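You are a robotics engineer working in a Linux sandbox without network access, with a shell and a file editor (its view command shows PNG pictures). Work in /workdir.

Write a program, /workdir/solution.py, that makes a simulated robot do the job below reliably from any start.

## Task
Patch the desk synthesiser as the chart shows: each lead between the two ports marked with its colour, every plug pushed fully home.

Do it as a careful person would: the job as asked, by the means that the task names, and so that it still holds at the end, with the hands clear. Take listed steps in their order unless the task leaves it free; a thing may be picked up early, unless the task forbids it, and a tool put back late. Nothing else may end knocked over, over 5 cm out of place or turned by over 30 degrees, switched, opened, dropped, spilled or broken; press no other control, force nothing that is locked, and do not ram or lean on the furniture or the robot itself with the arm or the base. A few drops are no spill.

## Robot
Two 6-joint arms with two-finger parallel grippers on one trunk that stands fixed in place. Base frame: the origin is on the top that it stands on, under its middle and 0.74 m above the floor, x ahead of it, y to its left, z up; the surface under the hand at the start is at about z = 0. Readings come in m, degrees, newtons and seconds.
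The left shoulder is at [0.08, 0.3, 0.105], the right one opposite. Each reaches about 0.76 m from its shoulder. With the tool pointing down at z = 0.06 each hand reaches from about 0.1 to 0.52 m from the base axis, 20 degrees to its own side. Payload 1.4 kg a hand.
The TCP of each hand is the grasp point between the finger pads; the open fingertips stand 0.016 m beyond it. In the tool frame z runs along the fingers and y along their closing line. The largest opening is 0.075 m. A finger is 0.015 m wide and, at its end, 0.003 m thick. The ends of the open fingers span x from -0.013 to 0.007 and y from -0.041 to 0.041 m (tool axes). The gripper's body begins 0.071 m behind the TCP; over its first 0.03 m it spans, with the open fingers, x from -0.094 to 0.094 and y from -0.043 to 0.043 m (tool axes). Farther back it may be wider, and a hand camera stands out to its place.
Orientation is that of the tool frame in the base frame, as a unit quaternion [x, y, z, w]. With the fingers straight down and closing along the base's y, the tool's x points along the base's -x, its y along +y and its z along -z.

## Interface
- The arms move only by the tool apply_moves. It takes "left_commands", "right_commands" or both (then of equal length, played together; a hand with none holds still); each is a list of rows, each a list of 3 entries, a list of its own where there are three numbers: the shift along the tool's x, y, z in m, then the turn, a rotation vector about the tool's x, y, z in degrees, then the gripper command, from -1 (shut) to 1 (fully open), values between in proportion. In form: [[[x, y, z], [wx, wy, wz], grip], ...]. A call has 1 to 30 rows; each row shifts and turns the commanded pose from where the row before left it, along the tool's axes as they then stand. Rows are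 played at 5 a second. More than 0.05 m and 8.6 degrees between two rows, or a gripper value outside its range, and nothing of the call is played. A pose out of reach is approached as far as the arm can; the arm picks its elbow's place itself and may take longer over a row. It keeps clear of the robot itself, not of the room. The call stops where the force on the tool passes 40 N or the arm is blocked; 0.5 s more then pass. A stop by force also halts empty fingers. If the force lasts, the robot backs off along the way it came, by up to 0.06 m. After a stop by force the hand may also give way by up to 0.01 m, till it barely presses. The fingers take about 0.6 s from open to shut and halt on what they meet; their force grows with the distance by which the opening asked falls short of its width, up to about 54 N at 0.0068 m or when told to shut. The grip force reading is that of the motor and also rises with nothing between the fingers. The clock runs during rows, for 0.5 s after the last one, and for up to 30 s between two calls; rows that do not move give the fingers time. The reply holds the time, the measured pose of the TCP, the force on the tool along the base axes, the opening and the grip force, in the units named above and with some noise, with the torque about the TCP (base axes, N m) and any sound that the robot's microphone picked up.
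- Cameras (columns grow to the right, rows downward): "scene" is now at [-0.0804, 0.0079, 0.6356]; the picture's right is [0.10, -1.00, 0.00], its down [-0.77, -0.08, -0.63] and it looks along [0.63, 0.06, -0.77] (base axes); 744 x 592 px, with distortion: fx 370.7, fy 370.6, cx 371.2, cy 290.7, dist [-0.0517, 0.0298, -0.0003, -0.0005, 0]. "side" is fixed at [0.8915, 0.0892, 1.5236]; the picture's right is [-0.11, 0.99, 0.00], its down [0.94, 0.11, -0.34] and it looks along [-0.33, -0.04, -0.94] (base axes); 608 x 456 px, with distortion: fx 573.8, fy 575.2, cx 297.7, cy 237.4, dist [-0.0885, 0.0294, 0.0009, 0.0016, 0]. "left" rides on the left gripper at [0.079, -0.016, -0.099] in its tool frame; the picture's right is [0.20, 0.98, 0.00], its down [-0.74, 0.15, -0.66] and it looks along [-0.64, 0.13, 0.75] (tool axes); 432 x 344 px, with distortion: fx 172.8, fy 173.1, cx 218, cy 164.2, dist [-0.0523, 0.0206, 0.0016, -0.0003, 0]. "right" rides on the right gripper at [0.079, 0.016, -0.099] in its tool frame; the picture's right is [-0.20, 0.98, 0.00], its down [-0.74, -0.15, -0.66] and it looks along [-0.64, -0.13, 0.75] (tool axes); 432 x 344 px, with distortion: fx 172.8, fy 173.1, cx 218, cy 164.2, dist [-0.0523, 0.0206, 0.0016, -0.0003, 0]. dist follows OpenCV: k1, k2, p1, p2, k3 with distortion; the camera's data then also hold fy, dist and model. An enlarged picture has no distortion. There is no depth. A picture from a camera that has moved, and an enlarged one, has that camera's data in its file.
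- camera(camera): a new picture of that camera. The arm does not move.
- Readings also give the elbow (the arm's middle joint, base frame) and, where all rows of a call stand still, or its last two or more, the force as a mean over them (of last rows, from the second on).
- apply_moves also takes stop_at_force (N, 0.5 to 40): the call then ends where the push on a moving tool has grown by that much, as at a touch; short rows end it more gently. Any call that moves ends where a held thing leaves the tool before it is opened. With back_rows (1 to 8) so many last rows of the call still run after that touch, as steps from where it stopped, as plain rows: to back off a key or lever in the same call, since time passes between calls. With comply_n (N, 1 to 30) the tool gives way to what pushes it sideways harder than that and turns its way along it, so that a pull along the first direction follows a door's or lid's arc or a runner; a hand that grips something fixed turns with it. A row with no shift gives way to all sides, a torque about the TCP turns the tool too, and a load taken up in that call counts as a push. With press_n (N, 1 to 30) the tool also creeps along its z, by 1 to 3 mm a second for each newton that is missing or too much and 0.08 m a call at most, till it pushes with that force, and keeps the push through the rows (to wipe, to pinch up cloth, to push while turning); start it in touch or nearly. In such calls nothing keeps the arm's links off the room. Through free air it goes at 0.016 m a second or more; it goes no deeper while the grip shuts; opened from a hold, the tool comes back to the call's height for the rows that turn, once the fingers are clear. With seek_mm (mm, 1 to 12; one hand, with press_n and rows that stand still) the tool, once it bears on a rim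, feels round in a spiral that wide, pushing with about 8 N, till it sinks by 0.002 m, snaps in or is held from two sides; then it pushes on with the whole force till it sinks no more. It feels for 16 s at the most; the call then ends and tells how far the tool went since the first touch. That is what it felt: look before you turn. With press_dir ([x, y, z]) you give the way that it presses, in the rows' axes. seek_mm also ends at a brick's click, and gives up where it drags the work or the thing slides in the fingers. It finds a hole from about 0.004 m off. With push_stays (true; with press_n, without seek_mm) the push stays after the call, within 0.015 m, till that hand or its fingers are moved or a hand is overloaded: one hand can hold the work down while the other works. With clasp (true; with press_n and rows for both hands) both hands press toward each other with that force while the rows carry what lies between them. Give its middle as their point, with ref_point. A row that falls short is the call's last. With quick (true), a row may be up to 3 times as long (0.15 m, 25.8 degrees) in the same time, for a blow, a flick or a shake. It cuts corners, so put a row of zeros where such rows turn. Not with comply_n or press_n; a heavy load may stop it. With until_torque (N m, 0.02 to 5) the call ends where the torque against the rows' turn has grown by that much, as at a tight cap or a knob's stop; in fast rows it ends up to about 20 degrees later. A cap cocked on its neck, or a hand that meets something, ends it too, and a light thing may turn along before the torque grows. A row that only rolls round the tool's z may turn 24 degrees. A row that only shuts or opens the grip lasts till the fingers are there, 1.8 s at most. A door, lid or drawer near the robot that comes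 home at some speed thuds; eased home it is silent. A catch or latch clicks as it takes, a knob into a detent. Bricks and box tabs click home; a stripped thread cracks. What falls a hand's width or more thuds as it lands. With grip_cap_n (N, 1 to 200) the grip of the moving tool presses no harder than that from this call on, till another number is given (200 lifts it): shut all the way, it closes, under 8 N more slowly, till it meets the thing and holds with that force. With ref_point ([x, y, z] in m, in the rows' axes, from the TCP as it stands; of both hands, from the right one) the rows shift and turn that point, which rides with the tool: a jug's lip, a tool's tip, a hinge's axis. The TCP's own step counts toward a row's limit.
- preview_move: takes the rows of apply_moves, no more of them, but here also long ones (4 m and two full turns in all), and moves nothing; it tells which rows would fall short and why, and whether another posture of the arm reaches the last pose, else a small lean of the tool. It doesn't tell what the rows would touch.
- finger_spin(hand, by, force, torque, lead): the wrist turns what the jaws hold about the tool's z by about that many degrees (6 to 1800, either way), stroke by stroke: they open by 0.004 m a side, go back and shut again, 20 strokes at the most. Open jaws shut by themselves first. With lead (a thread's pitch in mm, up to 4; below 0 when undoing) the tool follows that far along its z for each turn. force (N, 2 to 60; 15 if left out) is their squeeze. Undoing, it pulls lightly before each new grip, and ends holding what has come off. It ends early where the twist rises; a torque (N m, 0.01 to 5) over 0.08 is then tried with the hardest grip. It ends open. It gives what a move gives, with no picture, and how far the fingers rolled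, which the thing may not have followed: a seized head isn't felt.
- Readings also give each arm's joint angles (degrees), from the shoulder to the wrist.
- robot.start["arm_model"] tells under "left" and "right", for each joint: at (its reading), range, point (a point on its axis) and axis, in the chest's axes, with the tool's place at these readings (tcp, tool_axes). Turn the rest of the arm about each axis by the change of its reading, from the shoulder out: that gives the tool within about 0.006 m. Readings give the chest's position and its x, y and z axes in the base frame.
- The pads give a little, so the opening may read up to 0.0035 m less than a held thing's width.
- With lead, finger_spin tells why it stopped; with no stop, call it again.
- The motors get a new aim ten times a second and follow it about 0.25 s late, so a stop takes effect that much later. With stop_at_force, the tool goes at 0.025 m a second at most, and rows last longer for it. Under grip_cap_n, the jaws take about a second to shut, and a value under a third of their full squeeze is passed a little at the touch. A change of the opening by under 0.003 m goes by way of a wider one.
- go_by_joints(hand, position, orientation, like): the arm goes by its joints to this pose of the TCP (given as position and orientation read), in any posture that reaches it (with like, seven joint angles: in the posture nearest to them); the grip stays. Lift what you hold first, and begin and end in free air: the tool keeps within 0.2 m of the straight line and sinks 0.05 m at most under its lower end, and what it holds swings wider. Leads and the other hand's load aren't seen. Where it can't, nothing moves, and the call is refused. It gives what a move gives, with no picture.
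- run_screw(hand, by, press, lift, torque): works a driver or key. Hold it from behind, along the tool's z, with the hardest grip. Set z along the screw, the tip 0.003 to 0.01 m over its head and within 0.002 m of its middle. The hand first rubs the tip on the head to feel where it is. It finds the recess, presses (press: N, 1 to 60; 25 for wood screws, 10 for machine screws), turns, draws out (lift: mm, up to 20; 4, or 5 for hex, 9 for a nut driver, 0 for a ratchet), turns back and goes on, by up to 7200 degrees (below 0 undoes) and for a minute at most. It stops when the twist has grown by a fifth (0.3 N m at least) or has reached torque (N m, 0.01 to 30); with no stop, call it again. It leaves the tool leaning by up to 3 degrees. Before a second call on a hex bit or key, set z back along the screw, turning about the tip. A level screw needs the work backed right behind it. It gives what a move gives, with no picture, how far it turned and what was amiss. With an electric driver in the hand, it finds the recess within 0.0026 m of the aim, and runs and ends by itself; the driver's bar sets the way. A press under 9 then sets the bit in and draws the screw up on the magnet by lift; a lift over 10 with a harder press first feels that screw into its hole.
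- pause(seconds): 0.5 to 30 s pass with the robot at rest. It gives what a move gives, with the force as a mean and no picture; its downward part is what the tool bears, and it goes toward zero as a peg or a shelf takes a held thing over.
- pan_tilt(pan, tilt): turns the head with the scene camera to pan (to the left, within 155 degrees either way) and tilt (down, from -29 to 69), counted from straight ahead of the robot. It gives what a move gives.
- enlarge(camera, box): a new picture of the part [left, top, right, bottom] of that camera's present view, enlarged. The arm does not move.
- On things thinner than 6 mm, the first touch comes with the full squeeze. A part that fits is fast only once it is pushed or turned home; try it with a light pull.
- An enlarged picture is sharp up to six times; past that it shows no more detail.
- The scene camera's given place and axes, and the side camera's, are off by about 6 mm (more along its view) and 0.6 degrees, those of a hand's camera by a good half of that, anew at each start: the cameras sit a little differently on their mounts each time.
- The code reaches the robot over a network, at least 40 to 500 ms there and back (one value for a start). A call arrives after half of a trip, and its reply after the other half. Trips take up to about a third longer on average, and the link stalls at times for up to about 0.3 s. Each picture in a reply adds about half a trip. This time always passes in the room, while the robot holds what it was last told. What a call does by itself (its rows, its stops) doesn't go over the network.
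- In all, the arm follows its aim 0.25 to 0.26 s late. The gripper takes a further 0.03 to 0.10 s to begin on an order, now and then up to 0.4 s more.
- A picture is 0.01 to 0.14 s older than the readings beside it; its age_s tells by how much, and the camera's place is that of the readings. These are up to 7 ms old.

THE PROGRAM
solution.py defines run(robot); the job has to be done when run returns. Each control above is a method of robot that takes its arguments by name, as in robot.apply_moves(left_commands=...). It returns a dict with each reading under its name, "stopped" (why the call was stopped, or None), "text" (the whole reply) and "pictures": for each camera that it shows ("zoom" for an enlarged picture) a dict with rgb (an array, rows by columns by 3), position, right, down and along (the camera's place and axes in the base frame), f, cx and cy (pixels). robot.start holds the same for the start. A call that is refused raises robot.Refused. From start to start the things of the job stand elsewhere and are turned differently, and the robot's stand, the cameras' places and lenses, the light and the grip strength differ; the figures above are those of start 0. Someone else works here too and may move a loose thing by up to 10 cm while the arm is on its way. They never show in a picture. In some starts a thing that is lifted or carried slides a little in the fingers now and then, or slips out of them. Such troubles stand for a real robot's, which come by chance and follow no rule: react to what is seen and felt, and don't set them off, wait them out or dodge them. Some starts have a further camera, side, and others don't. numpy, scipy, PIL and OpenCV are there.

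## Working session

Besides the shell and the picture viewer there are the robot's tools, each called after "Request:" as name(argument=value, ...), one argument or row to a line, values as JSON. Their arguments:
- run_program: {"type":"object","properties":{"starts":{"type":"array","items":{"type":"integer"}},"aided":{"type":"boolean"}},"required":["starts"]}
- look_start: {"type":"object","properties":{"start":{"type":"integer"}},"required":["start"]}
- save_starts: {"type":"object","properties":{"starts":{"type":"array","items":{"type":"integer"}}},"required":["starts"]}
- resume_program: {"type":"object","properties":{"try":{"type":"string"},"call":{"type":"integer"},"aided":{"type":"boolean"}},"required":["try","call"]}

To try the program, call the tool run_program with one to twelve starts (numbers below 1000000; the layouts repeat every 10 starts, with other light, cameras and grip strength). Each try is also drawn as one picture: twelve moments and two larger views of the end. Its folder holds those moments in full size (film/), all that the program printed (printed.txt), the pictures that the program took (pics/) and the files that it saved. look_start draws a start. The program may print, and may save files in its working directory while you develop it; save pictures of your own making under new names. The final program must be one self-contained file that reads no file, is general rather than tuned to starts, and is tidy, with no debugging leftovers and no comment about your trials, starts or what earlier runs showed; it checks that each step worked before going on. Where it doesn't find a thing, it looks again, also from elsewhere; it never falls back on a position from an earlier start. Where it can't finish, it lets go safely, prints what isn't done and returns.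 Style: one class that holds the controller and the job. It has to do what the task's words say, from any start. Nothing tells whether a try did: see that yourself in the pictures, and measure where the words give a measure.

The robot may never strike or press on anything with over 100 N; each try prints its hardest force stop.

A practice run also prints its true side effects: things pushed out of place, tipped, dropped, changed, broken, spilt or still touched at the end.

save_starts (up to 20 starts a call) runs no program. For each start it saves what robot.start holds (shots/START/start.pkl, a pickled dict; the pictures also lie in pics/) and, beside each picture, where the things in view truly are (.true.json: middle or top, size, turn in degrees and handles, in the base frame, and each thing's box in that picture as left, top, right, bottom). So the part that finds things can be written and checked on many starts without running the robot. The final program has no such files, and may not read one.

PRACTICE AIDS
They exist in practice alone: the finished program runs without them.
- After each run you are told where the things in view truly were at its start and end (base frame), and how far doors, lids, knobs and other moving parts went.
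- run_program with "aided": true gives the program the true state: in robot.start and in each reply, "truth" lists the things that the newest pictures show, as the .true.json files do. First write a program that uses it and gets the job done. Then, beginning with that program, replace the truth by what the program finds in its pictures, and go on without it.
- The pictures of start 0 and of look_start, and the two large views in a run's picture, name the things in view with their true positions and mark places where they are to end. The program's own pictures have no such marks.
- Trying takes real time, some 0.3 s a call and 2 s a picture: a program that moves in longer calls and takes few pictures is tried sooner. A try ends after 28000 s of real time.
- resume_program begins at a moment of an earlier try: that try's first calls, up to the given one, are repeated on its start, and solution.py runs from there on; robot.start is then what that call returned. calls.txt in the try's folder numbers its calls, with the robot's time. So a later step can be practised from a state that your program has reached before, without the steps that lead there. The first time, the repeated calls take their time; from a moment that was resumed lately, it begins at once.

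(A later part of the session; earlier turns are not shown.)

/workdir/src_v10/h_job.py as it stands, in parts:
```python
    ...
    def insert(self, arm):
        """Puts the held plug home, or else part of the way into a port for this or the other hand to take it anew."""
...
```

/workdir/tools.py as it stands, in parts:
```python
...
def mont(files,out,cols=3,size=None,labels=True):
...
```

View /workdir/tmp/o2.png

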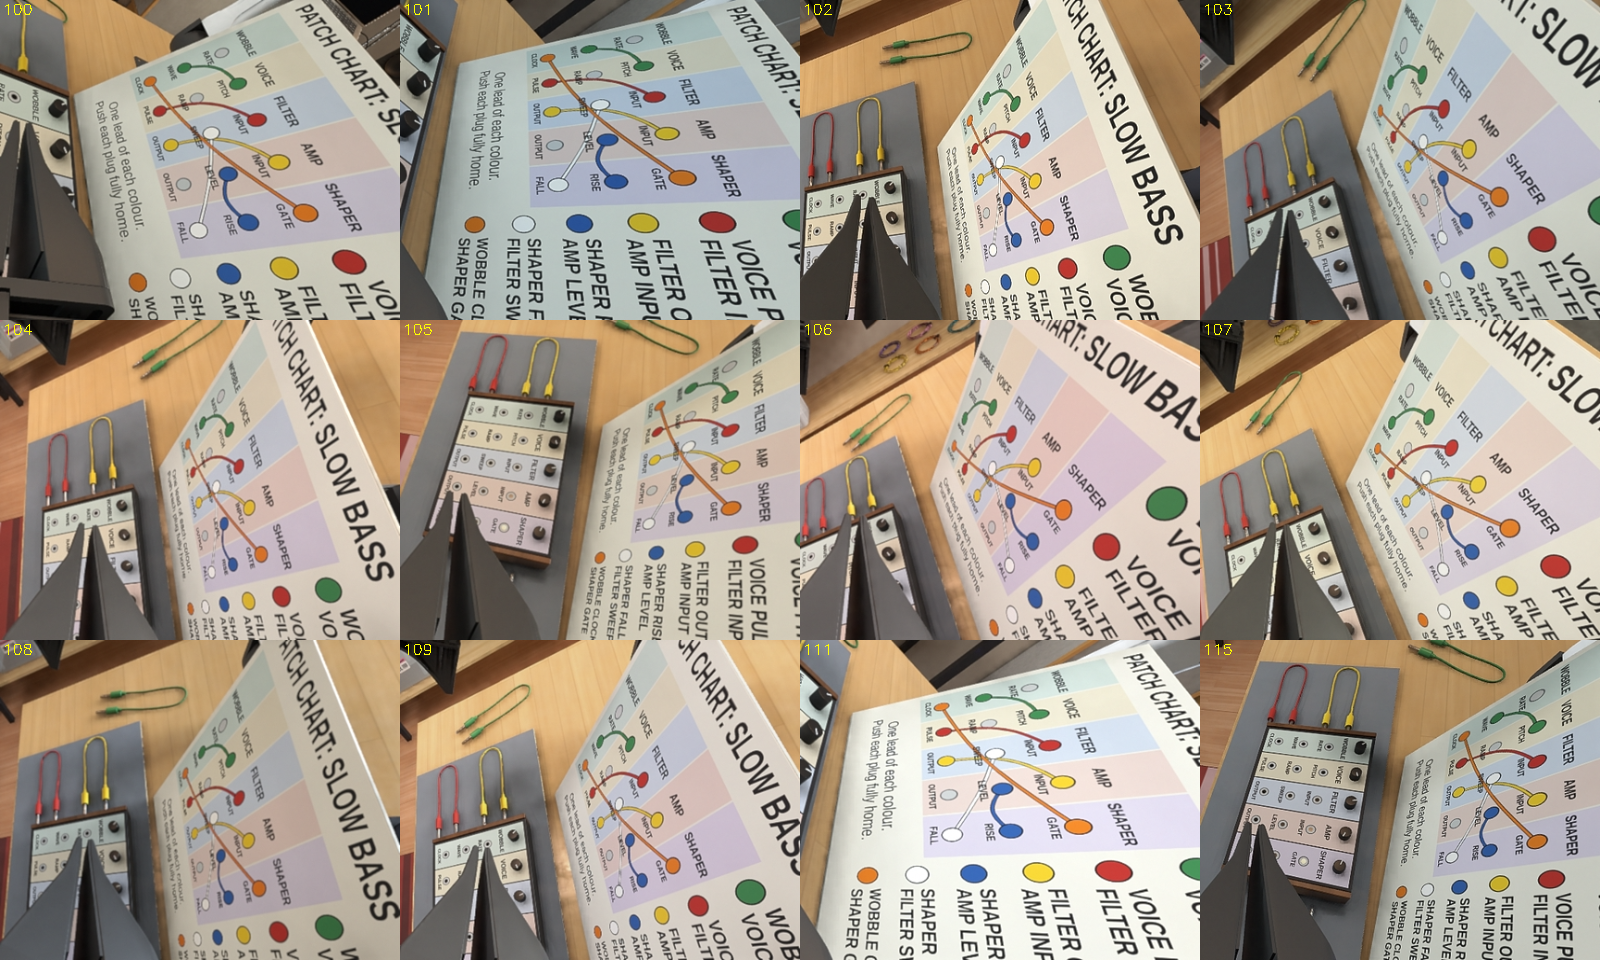

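View /workdir/tmp/o.png

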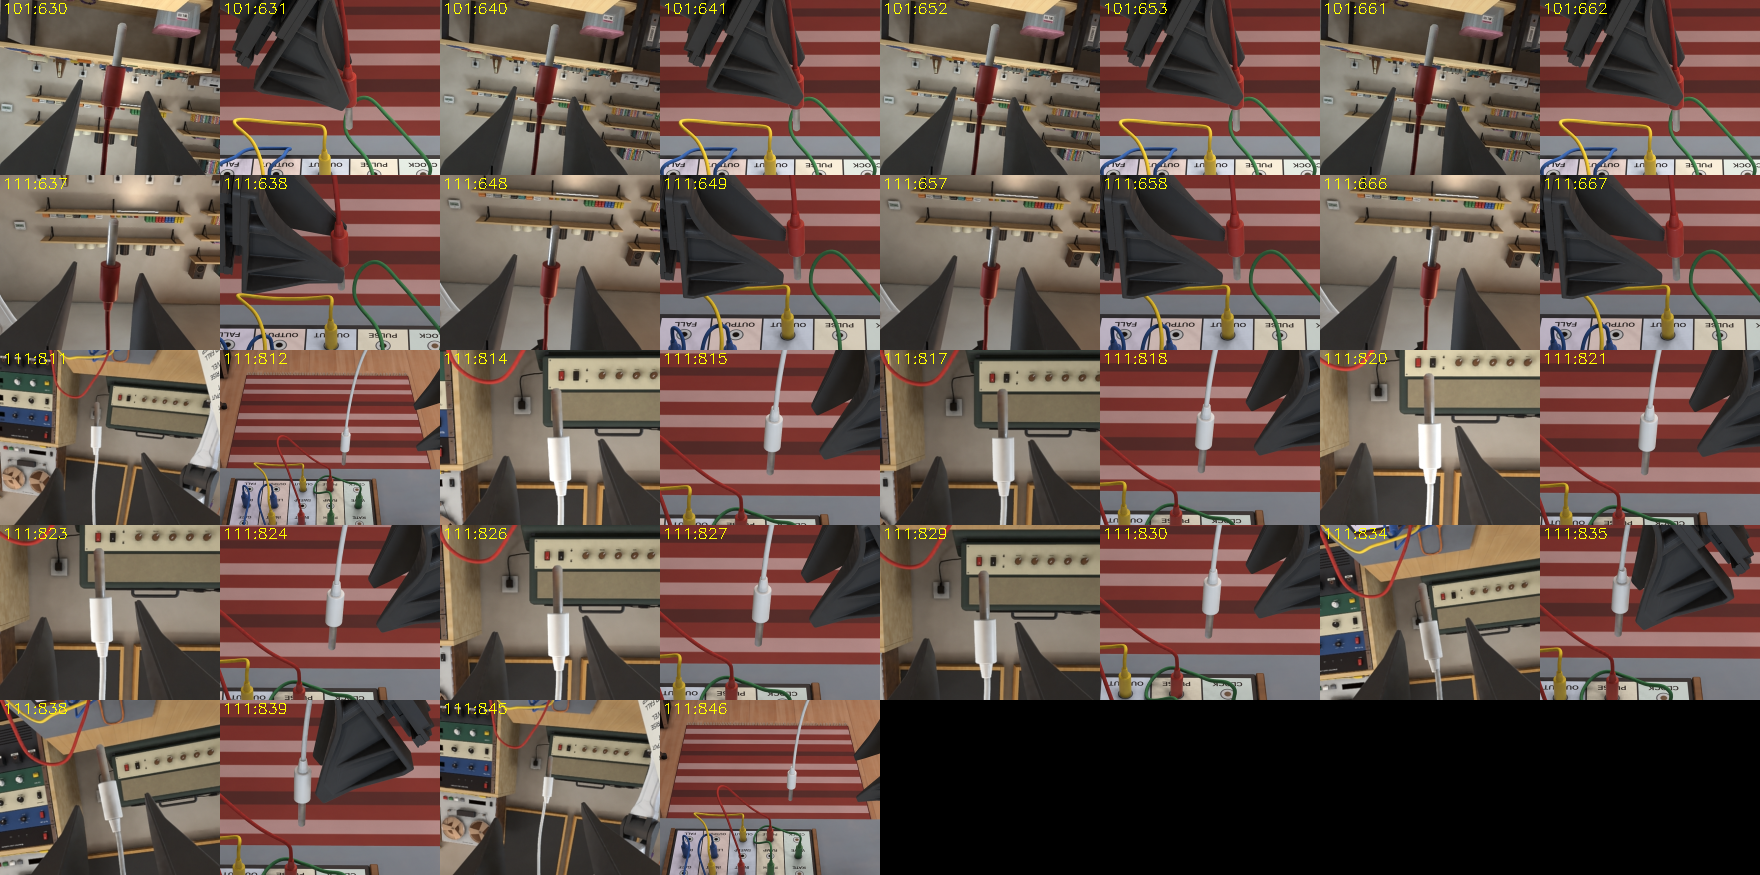

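Request:
run_program(
  starts=[4120,7731,25062,90313,1484,66205,3876,512347,8098,730459,20771,64837],
)

```text
start 4120: the program ran to its end; ended at 1406 s after 1165 calls; force stops 0; side effects: none; picture: runs/040_start4120/film.png
truly, at the start (base frame, m): green synthesiser lead middle [0.339, -0.416, 0.003]; green patch plug middle [0.451, -0.425, 0.007], turned 63.0 degrees; green patch plug middle [0.435, -0.47, 0.007], turned -102.0 degrees; red synthesiser lead middle [0.518, -0.301, 0.012]; red patch plug middle [0.494, -0.192, 0.016], turned 136.0 degrees; red patch plug middle [0.542, -0.192, 0.016], turned 34.0 degrees; yellow synthesiser lead middle [0.398, -0.301, 0.012]; yellow patch plug middle [0.374, -0.192, 0.016], turned 134.0 degrees; yellow patch plug middle [0.422, -0.192, 0.016], turned 49.0 degrees; blue synthesiser lead middle [0.518, 0.341, 0.012]; blue patch plug middle [0.542, 0.232, 0.016], turned -33.0 degrees; blue patch plug middle [0.494, 0.232, 0.016], turned -132.0 degrees; white synthesiser lead middle [0.208, 0.456, 0.003]; white patch plug middle [0.283, 0.539, 0.007], turned 102.0 degrees; white patch plug middle [0.311, 0.5, 0.007], turned -30.0 degrees; orange synthesiser lead middle [0.398, 0.341, 0.012]
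truly, at the end (base frame, m): green synthesiser lead middle [0.387, -0.089, 0.097]; green patch plug middle [0.451, -0.096, 0.059], turned 178.0 degrees; green patch plug middle [0.403, -0.038, 0.059], turned 84.0 degrees; red synthesiser lead middle [0.475, 0.034, 0.138]; red patch plug middle [0.499, -0.038, 0.059], turned 80.0 degrees; red patch plug middle [0.403, 0.02, 0.059], turned 82.0 degrees; yellow synthesiser lead middle [0.48, 0.077, 0.148]; yellow patch plug middle [0.499, 0.02, 0.059], turned 60.0 degrees; yellow patch plug middle [0.403, 0.078, 0.059], turned 49.0 degrees; blue synthesiser lead middle [0.499, 0.097, 0.091]; blue patch plug middle [0.451, 0.078, 0.059], turned -39.0 degrees; blue patch plug middle [0.451, 0.136, 0.059], turned -67.0 degrees; white synthesiser lead middle [0.431, 0.082, 0.116]; white patch plug middle [0.451, 0.02, 0.059], turned -60.0 degrees; white patch plug middle [0.499, 0.136, 0.059], turned 178.0 degrees; orange synthesiser lead middle [0.46, 0.023, 0.135]
All leads are patched.

start 7731: the program ran to its end; ended at 1506 s after 1228 calls; force stops 0; side effects: none; picture: runs/040_start7731/film.png
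truly, at the start (base frame, m): green synthesiser lead middle [0.344, -0.442, 0.003]; green patch plug middle [0.454, -0.455, 0.007], turned 47.0 degrees; green patch plug middle [0.439, -0.501, 0.007], turned -85.0 degrees; red synthesiser lead middle [0.522, -0.288, 0.012]; red patch plug middle [0.498, -0.179, 0.016], turned 155.0 degrees; red patch plug middle [0.546, -0.179, 0.016], turned 25.0 degrees; yellow synthesiser lead middle [0.402, -0.288, 0.012]; yellow patch plug middle [0.378, -0.178, 0.016], turned 148.0 degrees; yellow patch plug middle [0.426, -0.178, 0.016], turned 32.0 degrees; blue synthesiser lead middle [0.523, 0.355, 0.012]; blue patch plug middle [0.547, 0.245, 0.016], turned -25.0 degrees; blue patch plug middle [0.499, 0.245, 0.016], turned -149.0 degrees; white synthesiser lead middle [0.342, 0.575, 0.003]; white patch plug middle [0.449, 0.543, 0.007], turned 38.0 degrees; white patch plug middle [0.426, 0.501, 0.007], turned -95.0 degrees; orange synthesiser lead middle [0.403, 0.355, 0.012]
truly, at the end (base frame, m): green synthesiser lead middle [0.475, -0.029, 0.088]; green patch plug middle [0.408, -0.025, 0.059], turned 73.0 degrees; green patch plug middle [0.455, -0.083, 0.059], turned -145.0 degrees; red synthesiser lead middle [0.48, 0.055, 0.117]; red patch plug middle [0.503, -0.025, 0.059], turned 88.0 degrees; red patch plug middle [0.408, 0.033, 0.059], turned 72.0 degrees; yellow synthesiser lead middle [0.498, 0.089, 0.102]; yellow patch plug middle [0.504, 0.033, 0.059], turned 57.0 degrees; yellow patch plug middle [0.408, 0.092, 0.059], turned 40.0 degrees; blue synthesiser lead middle [0.414, 0.118, 0.086]; blue patch plug middle [0.456, 0.149, 0.059], turned -69.0 degrees; blue patch plug middle [0.456, 0.091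, 0.059], turned -23.0 degrees; white synthesiser lead middle [0.527, 0.063, 0.122]; white patch plug middle [0.456, 0.033, 0.059], turned -77.0 degrees; white patch plug middle [0.504, 0.149, 0.059], turned -85.0 degrees; orange synthesiser lead middle [0.472, 0.037, 0.129]
Setback: the hanging red plug does not keep still.
All leads are patched.

start 25062: the program ran to its end; ended at 1249 s after 1092 calls; force stops 0; side effects: none; picture: runs/040_start25062/film.png
truly, at the start (base frame, m): green synthesiser lead middle [0.222, -0.467, 0.003]; green patch plug middle [0.334, -0.466, 0.007], turned 54.0 degrees; green patch plug middle [0.324, -0.513, 0.007], turned -78.0 degrees; red synthesiser lead middle [0.518, -0.301, 0.012]; red patch plug middle [0.494, -0.192, 0.016], turned 155.0 degrees; red patch plug middle [0.542, -0.192, 0.016], turned 25.0 degrees; yellow synthesiser lead middle [0.398, -0.301, 0.012]; yellow patch plug middle [0.374, -0.192, 0.016], turned 148.0 degrees; yellow patch plug middle [0.422, -0.192, 0.016], turned 32.0 degrees; blue synthesiser lead middle [0.518, 0.341, 0.012]; blue patch plug middle [0.542, 0.232, 0.016], turned -24.0 degrees; blue patch plug middle [0.494, 0.232, 0.016], turned -149.0 degrees; white synthesiser lead middle [0.29, 0.57, 0.003]; white patch plug middle [0.401, 0.562, 0.007], turned 50.0 degrees; white patch plug middle [0.388, 0.516, 0.007], turned -82.0 degrees; orange synthesiser lead middle [0.398, 0.341, 0.012]
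truly, at the end (base frame, m): green synthesiser lead middle [0.387, -0.091, 0.091]; green patch plug middle [0.451, -0.096, 0.059], turned -153.0 degrees; green patch plug middle [0.403, -0.038, 0.059], turned 73.0 degrees; red synthesiser lead middle [0.473, 0.037, 0.135]; red patch plug middle [0.499, -0.038, 0.059], turned 76.0 degrees; red patch plug middle [0.403, 0.02, 0.059], turned 80.0 degrees; yellow synthesiser lead middle [0.48, 0.078, 0.146]; yellow patch plug middle [0.499, 0.02, 0.059], turned 63.0 degrees; yellow patch plug middle [0.403, 0.078, 0.059], turned 46.0 degrees; blue synthesiser lead middle [0.409, 0.105, 0.088]; blue patch plug middle [0.451, 0.136, 0.059], turned -64.0 degrees; blue patch plug middle [0.451, 0.078, 0.059], turned -32.0 degrees; white synthesiser lead middle [0.438, 0.075, 0.134]; white patch plug middle [0.499, 0.136, 0.059], turned -84.0 degrees; white patch plug middle [0.451, 0.02, 0.059], turned -8.0 degrees; orange synthesiser lead middle [0.462, 0.027, 0.134]
All leads are patched.

start 90313: the program ran to its end; ended at 1415 s after 1107 calls; force stops 0; side effects: none; picture: runs/040_start90313/film.png
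truly, at the start (base frame, m): green synthesiser lead middle [0.221, -0.539, 0.003]; green patch plug middle [0.299, -0.46, 0.007], turned 100.0 degrees; green patch plug middle [0.325, -0.5, 0.007], turned -32.0 degrees; red synthesiser lead middle [0.518, -0.301, 0.012]; red patch plug middle [0.494, -0.192, 0.016], turned 155.0 degrees; red patch plug middle [0.542, -0.192, 0.016], turned 25.0 degrees; yellow synthesiser lead middle [0.398, -0.301, 0.012]; yellow patch plug middle [0.374, -0.192, 0.016], turned 148.0 degrees; yellow patch plug middle [0.422, -0.192, 0.016], turned 32.0 degrees; blue synthesiser lead middle [0.518, 0.341, 0.012]; blue patch plug middle [0.542, 0.232, 0.016], turned -24.0 degrees; blue patch plug middle [0.494, 0.232, 0.016], turned -149.0 degrees; white synthesiser lead middle [0.095, 0.46, 0.003]; white patch plug middle [0.194, 0.514, 0.007], turned 82.0 degrees; white patch plug middle [0.207, 0.467, 0.007], turned -50.0 degrees; orange synthesiser lead middle [0.398, 0.341, 0.012]
truly, at the end (base frame, m): green synthesiser lead middle [0.394, -0.09, 0.092]; green patch plug middle [0.403, -0.038, 0.059], turned 50.0 degrees; green patch plug middle [0.451, -0.096, 0.059], turned 86.0 degrees; red synthesiser lead middle [0.471, 0.038, 0.135]; red patch plug middle [0.499, -0.038, 0.059], turned 74.0 degrees; red patch plug middle [0.403, 0.02, 0.059], turned 86.0 degrees; yellow synthesiser lead middle [0.481, 0.079, 0.145]; yellow patch plug middle [0.499, 0.02, 0.059], turned 60.0 degrees; yellow patch plug middle [0.403, 0.078, 0.059], turned 42.0 degrees; blue synthesiser lead middle [0.501, 0.093, 0.085]; blue patch plug middle [0.451, 0.078, 0.059], turned -30.0 degrees; blue patch plug middle [0.451, 0.136, 0.059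], turned -63.0 degrees; white synthesiser lead middle [0.439, 0.088, 0.14]; white patch plug middle [0.499, 0.136, 0.059], turned -88.0 degrees; white patch plug middle [0.451, 0.02, 0.059], turned -14.0 degrees; orange synthesiser lead middle [0.437, 0.012, 0.115]
Setback: a white plug is no longer where it was.
All leads are patched.

start 1484: the program ran to its end; ended at 1289 s after 1061 calls; force stops 0; side effects: none; picture: runs/040_start1484/film.png
truly, at the start (base frame, m): green synthesiser lead middle [0.163, -0.514, 0.003]; green patch plug middle [0.258, -0.456, 0.007], turned 86.0 degrees; green patch plug middle [0.274, -0.501, 0.007], turned -46.0 degrees; red synthesiser lead middle [0.518, -0.301, 0.012]; red patch plug middle [0.494, -0.192, 0.016], turned 155.0 degrees; red patch plug middle [0.542, -0.192, 0.016], turned 25.0 degrees; yellow synthesiser lead middle [0.398, -0.301, 0.012]; yellow patch plug middle [0.374, -0.192, 0.016], turned 148.0 degrees; yellow patch plug middle [0.422, -0.192, 0.016], turned 32.0 degrees; blue synthesiser lead middle [0.518, 0.341, 0.012]; blue patch plug middle [0.542, 0.232, 0.016], turned -24.0 degrees; blue patch plug middle [0.494, 0.232, 0.016], turned -149.0 degrees; white synthesiser lead middle [0.291, 0.515, 0.003]; white patch plug middle [0.402, 0.505, 0.007], turned 49.0 degrees; white patch plug middle [0.388, 0.459, 0.007], turned -84.0 degrees; orange synthesiser lead middle [0.398, 0.341, 0.012]
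truly, at the end (base frame, m): green synthesiser lead middle [0.391, -0.092, 0.097]; green patch plug middle [0.403, -0.038, 0.059], turned 42.0 degrees; green patch plug middle [0.451, -0.096, 0.059], turned 91.0 degrees; red synthesiser lead middle [0.474, 0.029, 0.144]; red patch plug middle [0.499, -0.038, 0.059], turned 88.0 degrees; red patch plug middle [0.403, 0.02, 0.059], turned 81.0 degrees; yellow synthesiser lead middle [0.475, 0.064, 0.156]; yellow patch plug middle [0.499, 0.02, 0.059], turned 65.0 degrees; yellow patch plug middle [0.403, 0.078, 0.059], turned 45.0 degrees; blue synthesiser lead middle [0.467, 0.092, 0.16]; blue patch plug middle [0.451, 0.078, 0.059], turned -45.0 degrees; blue patch plug middle [0.451, 0.136, 0.059], turned -61.0 degrees; white synthesiser lead middle [0.435, 0.08, 0.132]; white patch plug middle [0.451, 0.02, 0.059], turned -44.0 degrees; white patch plug middle [0.499, 0.136, 0.059], turned 168.0 degrees; orange synthesiser lead middle [0.456, 0.022, 0.137]
Setback: the red plug is not between the fingers.
All leads are patched.

start 66205: the program ran to its end; ended at 1334 s after 1157 calls; force stops 0; side effects: none; picture: runs/040_start66205/film.png
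truly, at the start (base frame, m): green synthesiser lead middle [0.14, -0.508, 0.003]; green patch plug middle [0.247, -0.541, 0.007], turned 37.0 degrees; green patch plug middle [0.223, -0.583, 0.007], turned -95.0 degrees; red synthesiser lead middle [0.518, -0.401, 0.012]; red patch plug middle [0.494, -0.292, 0.016], turned 155.0 degrees; red patch plug middle [0.542, -0.292, 0.016], turned 25.0 degrees; yellow synthesiser lead middle [0.398, -0.401, 0.012]; yellow patch plug middle [0.374, -0.292, 0.016], turned 148.0 degrees; yellow patch plug middle [0.422, -0.292, 0.016], turned 32.0 degrees; blue synthesiser lead middle [0.518, 0.241, 0.012]; blue patch plug middle [0.542, 0.132, 0.016], turned -24.0 degrees; blue patch plug middle [0.494, 0.132, 0.016], turned -149.0 degrees; white synthesiser lead middle [0.306, 0.388, 0.003]; white patch plug middle [0.416, 0.404, 0.007], turned 63.0 degrees; white patch plug middle [0.413, 0.356, 0.007], turned -70.0 degrees; orange synthesiser lead middle [0.398, 0.241, 0.012]
truly, at the end (base frame, m): green synthesiser lead middle [0.394, -0.175, 0.098]; green patch plug middle [0.451, -0.196, 0.059], turned 175.0 degrees; green patch plug middle [0.403, -0.138, 0.059], turned 94.0 degrees; red synthesiser lead middle [0.477, -0.071, 0.142]; red patch plug middle [0.499, -0.138, 0.059], turned 71.0 degrees; red patch plug middle [0.403, -0.08, 0.059], turned 47.0 degrees; yellow synthesiser lead middle [0.479, -0.033, 0.151]; yellow patch plug middle [0.499, -0.08, 0.059], turned 50.0 degrees; yellow patch plug middle [0.403, -0.022, 0.059], turned 44.0 degrees; blue synthesiser lead middle [0.47, -0.005, 0.159]; blue patch plug middle [0.451, -0.022, 0.059], turned -28.0 degrees; blue patch plug middle [0.451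, 0.036, 0.059], turned -77.0 degrees; white synthesiser lead middle [0.441, -0.022, 0.138]; white patch plug middle [0.451, -0.08, 0.059], turned -53.0 degrees; white patch plug middle [0.499, 0.036, 0.059], turned 151.0 degrees; orange synthesiser lead middle [0.459, -0.076, 0.135]
All leads are patched.

start 3876: the program ran to its end; ended at 1244 s after 1113 calls; force stops 0; side effects: none; picture: runs/040_start3876/film.png
truly, at the start (base frame, m): green synthesiser lead middle [0.288, -0.491, 0.003]; green patch plug middle [0.377, -0.423, 0.007], turned 91.0 degrees; green patch plug middle [0.397, -0.467, 0.007], turned -41.0 degrees; red synthesiser lead middle [0.518, -0.301, 0.012]; red patch plug middle [0.494, -0.192, 0.016], turned 155.0 degrees; red patch plug middle [0.542, -0.192, 0.016], turned 25.0 degrees; yellow synthesiser lead middle [0.398, -0.301, 0.012]; yellow patch plug middle [0.374, -0.192, 0.016], turned 148.0 degrees; yellow patch plug middle [0.422, -0.192, 0.016], turned 32.0 degrees; blue synthesiser lead middle [0.518, 0.341, 0.012]; blue patch plug middle [0.542, 0.232, 0.016], turned -24.0 degrees; blue patch plug middle [0.494, 0.232, 0.016], turned -149.0 degrees; white synthesiser lead middle [0.167, 0.545, 0.003]; white patch plug middle [0.276, 0.523, 0.007], turned 43.0 degrees; white patch plug middle [0.257, 0.479, 0.007], turned -90.0 degrees; orange synthesiser lead middle [0.398, 0.341, 0.012]
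truly, at the end (base frame, m): green synthesiser lead middle [0.401, -0.068, 0.084]; green patch plug middle [0.403, -0.038, 0.059], turned 81.0 degrees; green patch plug middle [0.451, -0.096, 0.059], turned 84.0 degrees; red synthesiser lead middle [0.471, 0.035, 0.14]; red patch plug middle [0.499, -0.038, 0.059], turned 74.0 degrees; red patch plug middle [0.403, 0.02, 0.059], turned 88.0 degrees; yellow synthesiser lead middle [0.475, 0.066, 0.155]; yellow patch plug middle [0.499, 0.02, 0.059], turned 56.0 degrees; yellow patch plug middle [0.403, 0.078, 0.059], turned 51.0 degrees; blue synthesiser lead middle [0.459, 0.096, 0.164]; blue patch plug middle [0.451, 0.078, 0.059], turned -60.0 degrees; blue patch plug middle [0.451, 0.136, 0.059], turned -53.0 degrees; white synthesiser lead middle [0.446, 0.087, 0.148]; white patch plug middle [0.499, 0.136, 0.059], turned -81.0 degrees; white patch plug middle [0.451, 0.02, 0.059], turned -4.0 degrees; orange synthesiser lead middle [0.438, 0.012, 0.116]
All leads are patched.

start 512347: the program ran to its end; ended at 1345 s after 1127 calls; force stops 0; side effects: none; picture: runs/040_start512347/film.png
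truly, at the start (base frame, m): green synthesiser lead middle [0.321, -0.559, 0.003]; green patch plug middle [0.393, -0.474, 0.007], turned 123.0 degrees; green patch plug middle [0.422, -0.512, 0.007], turned 122.0 degrees; red synthesiser lead middle [0.518, -0.301, 0.012]; red patch plug middle [0.494, -0.192, 0.016], turned 155.0 degrees; red patch plug middle [0.542, -0.192, 0.016], turned 25.0 degrees; yellow synthesiser lead middle [0.398, -0.301, 0.012]; yellow patch plug middle [0.374, -0.192, 0.016], turned 148.0 degrees; yellow patch plug middle [0.422, -0.192, 0.016], turned 32.0 degrees; blue synthesiser lead middle [0.518, 0.341, 0.012]; blue patch plug middle [0.542, 0.232, 0.016], turned -24.0 degrees; blue patch plug middle [0.494, 0.232, 0.016], turned -149.0 degrees; white synthesiser lead middle [0.33, 0.541, 0.003]; white patch plug middle [0.442, 0.538, 0.007], turned 53.0 degrees; white patch plug middle [0.431, 0.491, 0.007], turned -79.0 degrees; orange synthesiser lead middle [0.398, 0.341, 0.012]
truly, at the end (base frame, m): green synthesiser lead middle [0.451, -0.021, 0.115]; green patch plug middle [0.451, -0.096, 0.059], turned 84.0 degrees; green patch plug middle [0.403, -0.038, 0.059], turned 68.0 degrees; red synthesiser lead middle [0.473, 0.025, 0.132]; red patch plug middle [0.499, -0.038, 0.059], turned 82.0 degrees; red patch plug middle [0.403, 0.02, 0.059], turned 79.0 degrees; yellow synthesiser lead middle [0.486, 0.085, 0.131]; yellow patch plug middle [0.499, 0.02, 0.059], turned 58.0 degrees; yellow patch plug middle [0.403, 0.078, 0.059], turned 48.0 degrees; blue synthesiser lead middle [0.41, 0.103, 0.086]; blue patch plug middle [0.451, 0.136, 0.059], turned -66.0 degrees; blue patch plug middle [0.451, 0.078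, 0.059], turned -41.0 degrees; white synthesiser lead middle [0.44, 0.075, 0.135]; white patch plug middle [0.451, 0.02, 0.059], turned -39.0 degrees; white patch plug middle [0.499, 0.136, 0.059], turned 160.0 degrees; orange synthesiser lead middle [0.47, 0.029, 0.13]
Setback: the right arm fell short: out of reach.
All leads are patched.

start 8098: the program ran to its end; ended at 1387 s after 1144 calls; force stops 0; side effects: none; picture: runs/040_start8098/film.png
truly, at the start (base frame, m): green synthesiser lead middle [0.251, -0.436, 0.003]; green patch plug middle [0.363, -0.441, 0.007], turned 51.0 degrees; green patch plug middle [0.35, -0.488, 0.007], turned -81.0 degrees; red synthesiser lead middle [0.518, -0.301, 0.012]; red patch plug middle [0.494, -0.192, 0.016], turned 155.0 degrees; red patch plug middle [0.542, -0.192, 0.016], turned 25.0 degrees; yellow synthesiser lead middle [0.398, -0.301, 0.012]; yellow patch plug middle [0.374, -0.192, 0.016], turned 148.0 degrees; yellow patch plug middle [0.422, -0.192, 0.016], turned 32.0 degrees; blue synthesiser lead middle [0.518, 0.341, 0.012]; blue patch plug middle [0.542, 0.232, 0.016], turned -24.0 degrees; blue patch plug middle [0.494, 0.232, 0.016], turned -149.0 degrees; white synthesiser lead middle [0.307, 0.547, 0.003]; white patch plug middle [0.418, 0.537, 0.007], turned 49.0 degrees; white patch plug middle [0.403, 0.491, 0.007], turned -83.0 degrees; orange synthesiser lead middle [0.398, 0.341, 0.012]
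truly, at the end (base frame, m): green synthesiser lead middle [0.402, -0.068, 0.122]; green patch plug middle [0.451, -0.096, 0.059], turned -159.0 degrees; green patch plug middle [0.403, -0.038, 0.059], turned 100.0 degrees; red synthesiser lead middle [0.472, 0.039, 0.133]; red patch plug middle [0.499, -0.038, 0.059], turned 77.0 degrees; red patch plug middle [0.403, 0.02, 0.059], turned 82.0 degrees; yellow synthesiser lead middle [0.481, 0.078, 0.146]; yellow patch plug middle [0.499, 0.02, 0.059], turned 58.0 degrees; yellow patch plug middle [0.403, 0.078, 0.059], turned 50.0 degrees; blue synthesiser lead middle [0.411, 0.105, 0.087]; blue patch plug middle [0.451, 0.136, 0.059], turned -57.0 degrees; blue patch plug middle [0.451, 0.078, 0.059], turned -40.0 degrees; white synthesiser lead middle [0.439, 0.077, 0.13]; white patch plug middle [0.499, 0.136, 0.059], turned -84.0 degrees; white patch plug middle [0.451, 0.02, 0.059], turned -12.0 degrees; orange synthesiser lead middle [0.464, 0.026, 0.134]
All leads are patched.

start 730459: the program ran to its end; ended at 2606 s after 1841 calls; force stops 0; side effects: none; picture: runs/040_start730459/film.png
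truly, at the start (base frame, m): green synthesiser lead middle [0.348, -0.496, 0.003]; green patch plug middle [0.443, -0.437, 0.007], turned 86.0 degrees; green patch plug middle [0.459, -0.482, 0.007], turned -46.0 degrees; red synthesiser lead middle [0.518, -0.301, 0.012]; red patch plug middle [0.494, -0.192, 0.016], turned 155.0 degrees; red patch plug middle [0.542, -0.192, 0.016], turned 25.0 degrees; yellow synthesiser lead middle [0.398, -0.301, 0.012]; yellow patch plug middle [0.374, -0.192, 0.016], turned 148.0 degrees; yellow patch plug middle [0.422, -0.192, 0.016], turned 32.0 degrees; blue synthesiser lead middle [0.518, 0.341, 0.012]; blue patch plug middle [0.542, 0.232, 0.016], turned -24.0 degrees; blue patch plug middle [0.494, 0.232, 0.016], turned -149.0 degrees; white synthesiser lead middle [0.142, 0.507, 0.003]; white patch plug middle [0.253, 0.497, 0.007], turned 49.0 degrees; white patch plug middle [0.239, 0.452, 0.007], turned -83.0 degrees; orange synthesiser lead middle [0.398, 0.341, 0.012]
truly, at the end (base frame, m): green synthesiser lead middle [0.45, -0.048, 0.133]; green patch plug middle [0.393, -0.041, 0.059], turned 74.0 degrees; green patch plug middle [0.437, -0.101, 0.059], turned 142.0 degrees; red synthesiser lead middle [0.476, 0.029, 0.125]; red patch plug middle [0.489, -0.046, 0.059], turned 86.0 degrees; red patch plug middle [0.396, 0.017, 0.059], turned 70.0 degrees; yellow synthesiser lead middle [0.481, 0.078, 0.134]; yellow patch plug middle [0.492, 0.012, 0.059], turned 61.0 degrees; yellow patch plug middle [0.399, 0.075, 0.059], turned 45.0 degrees; blue synthesiser lead middle [0.404, 0.101, 0.087]; blue patch plug middle [0.45, 0.13, 0.059], turned -73.0 degrees; blue patch plug middle [0.447, 0.072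, 0.059], turned -33.0 degrees; white synthesiser lead middle [0.435, 0.079, 0.103]; white patch plug middle [0.498, 0.128, 0.059], turned -87.0 degrees; white patch plug middle [0.444, 0.015, 0.059], turned -6.0 degrees; orange synthesiser lead middle [0.46, 0.018, 0.129]
Setback: the left arm fell short: out of reach.
Setback: the left arm fell short: out of reach.
Setback: the left arm fell short: out of reach.
Setback: the left arm fell short: out of reach.
Setback: the left arm fell short: out of reach.
Setback: the left arm fell short: out of reach.
Setback: the left arm fell short: out of reach.
Setback: the hanging green plug does not keep still.
All leads are patched.

start 20771: the program ran to its end; ended at 1472 s after 1265 calls; force stops 0; side effects: none; picture: runs/040_start20771/film.png
truly, at the start (base frame, m): green synthesiser lead middle [0.344, -0.442, 0.003]; green patch plug middle [0.454, -0.455, 0.007], turned 47.0 degrees; green patch plug middle [0.439, -0.501, 0.007], turned -85.0 degrees; red synthesiser lead middle [0.522, -0.288, 0.012]; red patch plug middle [0.498, -0.179, 0.016], turned 155.0 degrees; red patch plug middle [0.546, -0.179, 0.016], turned 25.0 degrees; yellow synthesiser lead middle [0.402, -0.288, 0.012]; yellow patch plug middle [0.378, -0.178, 0.016], turned 148.0 degrees; yellow patch plug middle [0.426, -0.178, 0.016], turned 32.0 degrees; blue synthesiser lead middle [0.523, 0.355, 0.012]; blue patch plug middle [0.547, 0.245, 0.016], turned -25.0 degrees; blue patch plug middle [0.499, 0.245, 0.016], turned -149.0 degrees; white synthesiser lead middle [0.342, 0.575, 0.003]; white patch plug middle [0.449, 0.543, 0.007], turned 38.0 degrees; white patch plug middle [0.426, 0.501, 0.007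], turned -95.0 degrees; orange synthesiser lead middle [0.403, 0.355, 0.012]
truly, at the end (base frame, m): green synthesiser lead middle [0.472, -0.027, 0.087]; green patch plug middle [0.407, -0.024, 0.059], turned 74.0 degrees; green patch plug middle [0.455, -0.083, 0.059], turned -139.0 degrees; red synthesiser lead middle [0.479, 0.056, 0.11]; red patch plug middle [0.503, -0.025, 0.059], turned 87.0 degrees; red patch plug middle [0.407, 0.033, 0.059], turned 72.0 degrees; yellow synthesiser lead middle [0.498, 0.092, 0.106]; yellow patch plug middle [0.503, 0.033, 0.059], turned 56.0 degrees; yellow patch plug middle [0.408, 0.092, 0.059], turned 41.0 degrees; blue synthesiser lead middle [0.504, 0.107, 0.083]; blue patch plug middle [0.456, 0.091, 0.059], turned -41.0 degrees; blue patch plug middle [0.456, 0.149, 0.059], turned -61.0 degrees; white synthesiser lead middle [0.528, 0.064, 0.121]; white patch plug middle [0.455, 0.033, 0.059], turned -78.0 degrees; white patch plug middle [0.504, 0.149, 0.059], turned -82.0 degrees; orange synthesiser lead middle [0.472, 0.037, 0.129]
All leads are patched.

start 64837: the program ran to its end; ended at 2017 s after 1261 calls; force stops 0; side effects: none; picture: runs/040_start64837/film.png
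truly, at the start (base frame, m): green synthesiser lead middle [0.321, -0.559, 0.003]; green patch plug middle [0.393, -0.474, 0.007], turned 123.0 degrees; green patch plug middle [0.422, -0.512, 0.007], turned 122.0 degrees; red synthesiser lead middle [0.518, -0.301, 0.012]; red patch plug middle [0.494, -0.192, 0.016], turned 155.0 degrees; red patch plug middle [0.542, -0.192, 0.016], turned 25.0 degrees; yellow synthesiser lead middle [0.398, -0.301, 0.012]; yellow patch plug middle [0.374, -0.192, 0.016], turned 148.0 degrees; yellow patch plug middle [0.422, -0.192, 0.016], turned 32.0 degrees; blue synthesiser lead middle [0.518, 0.341, 0.012]; blue patch plug middle [0.542, 0.232, 0.016], turned -24.0 degrees; blue patch plug middle [0.494, 0.232, 0.016], turned -149.0 degrees; white synthesiser lead middle [0.33, 0.541, 0.003]; white patch plug middle [0.442, 0.538, 0.007], turned 53.0 degrees; white patch plug middle [0.431, 0.491, 0.007], turned -79.0 degrees; orange synthesiser lead middle [0.398, 0.341, 0.012]
truly, at the end (base frame, m): green synthesiser lead middle [0.447, -0.017, 0.115]; green patch plug middle [0.451, -0.096, 0.059], turned 83.0 degrees; green patch plug middle [0.403, -0.038, 0.059], turned 98.0 degrees; red synthesiser lead middle [0.468, 0.029, 0.147]; red patch plug middle [0.499, -0.038, 0.059], turned 79.0 degrees; red patch plug middle [0.403, 0.02, 0.059], turned 92.0 degrees; yellow synthesiser lead middle [0.475, 0.066, 0.155]; yellow patch plug middle [0.499, 0.02, 0.059], turned 64.0 degrees; yellow patch plug middle [0.403, 0.078, 0.059], turned 45.0 degrees; blue synthesiser lead middle [0.466, 0.097, 0.162]; blue patch plug middle [0.451, 0.078, 0.059], turned -44.0 degrees; blue patch plug middle [0.451, 0.136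, 0.059], turned -66.0 degrees; white synthesiser lead middle [0.436, 0.084, 0.139]; white patch plug middle [0.451, 0.02, 0.059], turned -42.0 degrees; white patch plug middle [0.499, 0.136, 0.059], turned 163.0 degrees; orange synthesiser lead middle [0.439, 0.013, 0.122]
Setback: the red plug is not between the fingers.
All leads are patched.
```

```bash
cd /workdir; df -h . | tail -1; ls runs | tail -40; cat src/[a-z]_*.py | cmp - solution.py && echo same; wc solution.py; cat tools.py | head -60; cat pc.py
```

```text
/dev/vda        252G   38G   44G  47% /
037_start69
037_start71
037_start75
037_start78
038_start80
038_start81
038_start82
038_start83
038_start84
038_start85
038_start86
038_start87
038_start88
038_start89
038_start95
038_start97
039_start100
039_start101
039_start102
039_start103
039_start104
039_start105
039_start106
039_start107
039_start108
039_start109
039_start111
039_start115
040_start1484
040_start20771
040_start25062
040_start3876
040_start4120
040_start512347
040_start64837
040_start66205
040_start730459
040_start7731
040_start8098
040_start90313
same
  1811  12152 100535 solution.py
import cv2,numpy as np,sys
def mont(files,out,cols=3,size=None,labels=True):
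    ims=[cv2.imread(f) if isinstance(f,str) else f for f in files]
    if size is None: size=(max(i.shape[1] for i in ims),max(i.shape[0] for i in ims))
    T=[]
    for k,i in enumerate(ims):
        s=min(size[0]/i.shape[1],size[1]/i.shape[0])
        j=cv2.resize(i,(int(i.shape[1]*s),int(i.shape[0]*s)),interpolation=cv2.INTER_AREA if s<1 else cv2.INTER_CUBIC)
        c=np.zeros((size[1],size[0],3),np.uint8); c[:j.shape[0],:j.shape[1]]=j
        if labels and isinstance(files[k],str): cv2.putText(c,files[k].split('/')[-1],(3,14),0,0.5,(0,255,255),1)
        T.append(c)
    while len(T)%cols: T.append(np.zeros_like(T[0]))
    cv2.imwrite(out,np.vstack([np.hstack(T[i:i+cols]) for i in range(0,len(T),cols)]))
if __name__=='__main__':
    mont(sys.argv[4:],sys.argv[1],int(sys.argv[2]),tuple(map(int,sys.argv[3].split('x'))))
"""pc.py cols WxH run:call,call,... or run:from-to : the program's own pictures by call number"""
import sys,glob,tools,cv2,re
cols,size=sys.argv[1:3]; size=tuple(map(int,size.split('x'))); ims=[]
for a in sys.argv[3:]:
    run,keys=a.split(':')
    calls=[int(l.split()[0]) for l in open(f'runs/{run}/calls.txt') if 'enlarge' in l]
    fs=sorted(glob.glob(f'runs/{run}/pics/*zoom.png'),key=lambda f:int(f.split('/')[-1].split('_')[0]))
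    m=dict(zip(calls[::-1],fs[::-1]))
    for k in keys.split(','):
        lo,hi=(map(int,k.split('-')) if '-' in k else (int(k),int(k)))
        for c in range(lo,hi+1):
            if c in m:
                im=cv2.resize(cv2.imread(m[c]),size,interpolation=3); cv2.putText(im,run.split('start')[-1]+':%d'%c,(2,13),0,.5,(0,255,255)); ims.append(im)
tools.mont(ims,'tmp/o.png',int(cols))
```

```bash
cd /workdir; cat > tmp/v40.py <<'E'
import glob,cv2,sys
sys.path.insert(0,'.')
import tools
runs=sorted(glob.glob('runs/040_*'))
for part,rs in enumerate((runs[:4],runs[4:8],runs[8:])):
    ims=[]
    for r in rs:
        fs=sorted(glob.glob(r+'/pics/*zoom.png'),key=lambda f:int(f.split('/')[-1].split('_')[0]))
        for i in (-12,-11,-10,-9):
            im=cv2.resize(cv2.imread(fs[i]),(380,320),interpolation=3)
            cv2.putText(im,r.split('start')[-1]+' %d'%i,(2,14),0,.5,(0,255,255)); ims.append(im)
    tools.mont(ims,'tmp/o%d.png'%part,4)
E
python3 tmp/v40.py; ls runs/040_start730459; cat runs/040_start730459/printed.txt | cut -c1-200 | head -60
```

```text
calls.txt
film
film.png
pics
printed.txt
solution.py
Setback: the left arm fell short: out of reach.
Setback: the left arm fell short: out of reach.
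Setback: the left arm fell short: out of reach.
Setback: the left arm fell short: out of reach.
Setback: the left arm fell short: out of reach.
Setback: the left arm fell short: out of reach.
Setback: the left arm fell short: out of reach.
Setback: the hanging green plug does not keep still.
All leads are patched.
```

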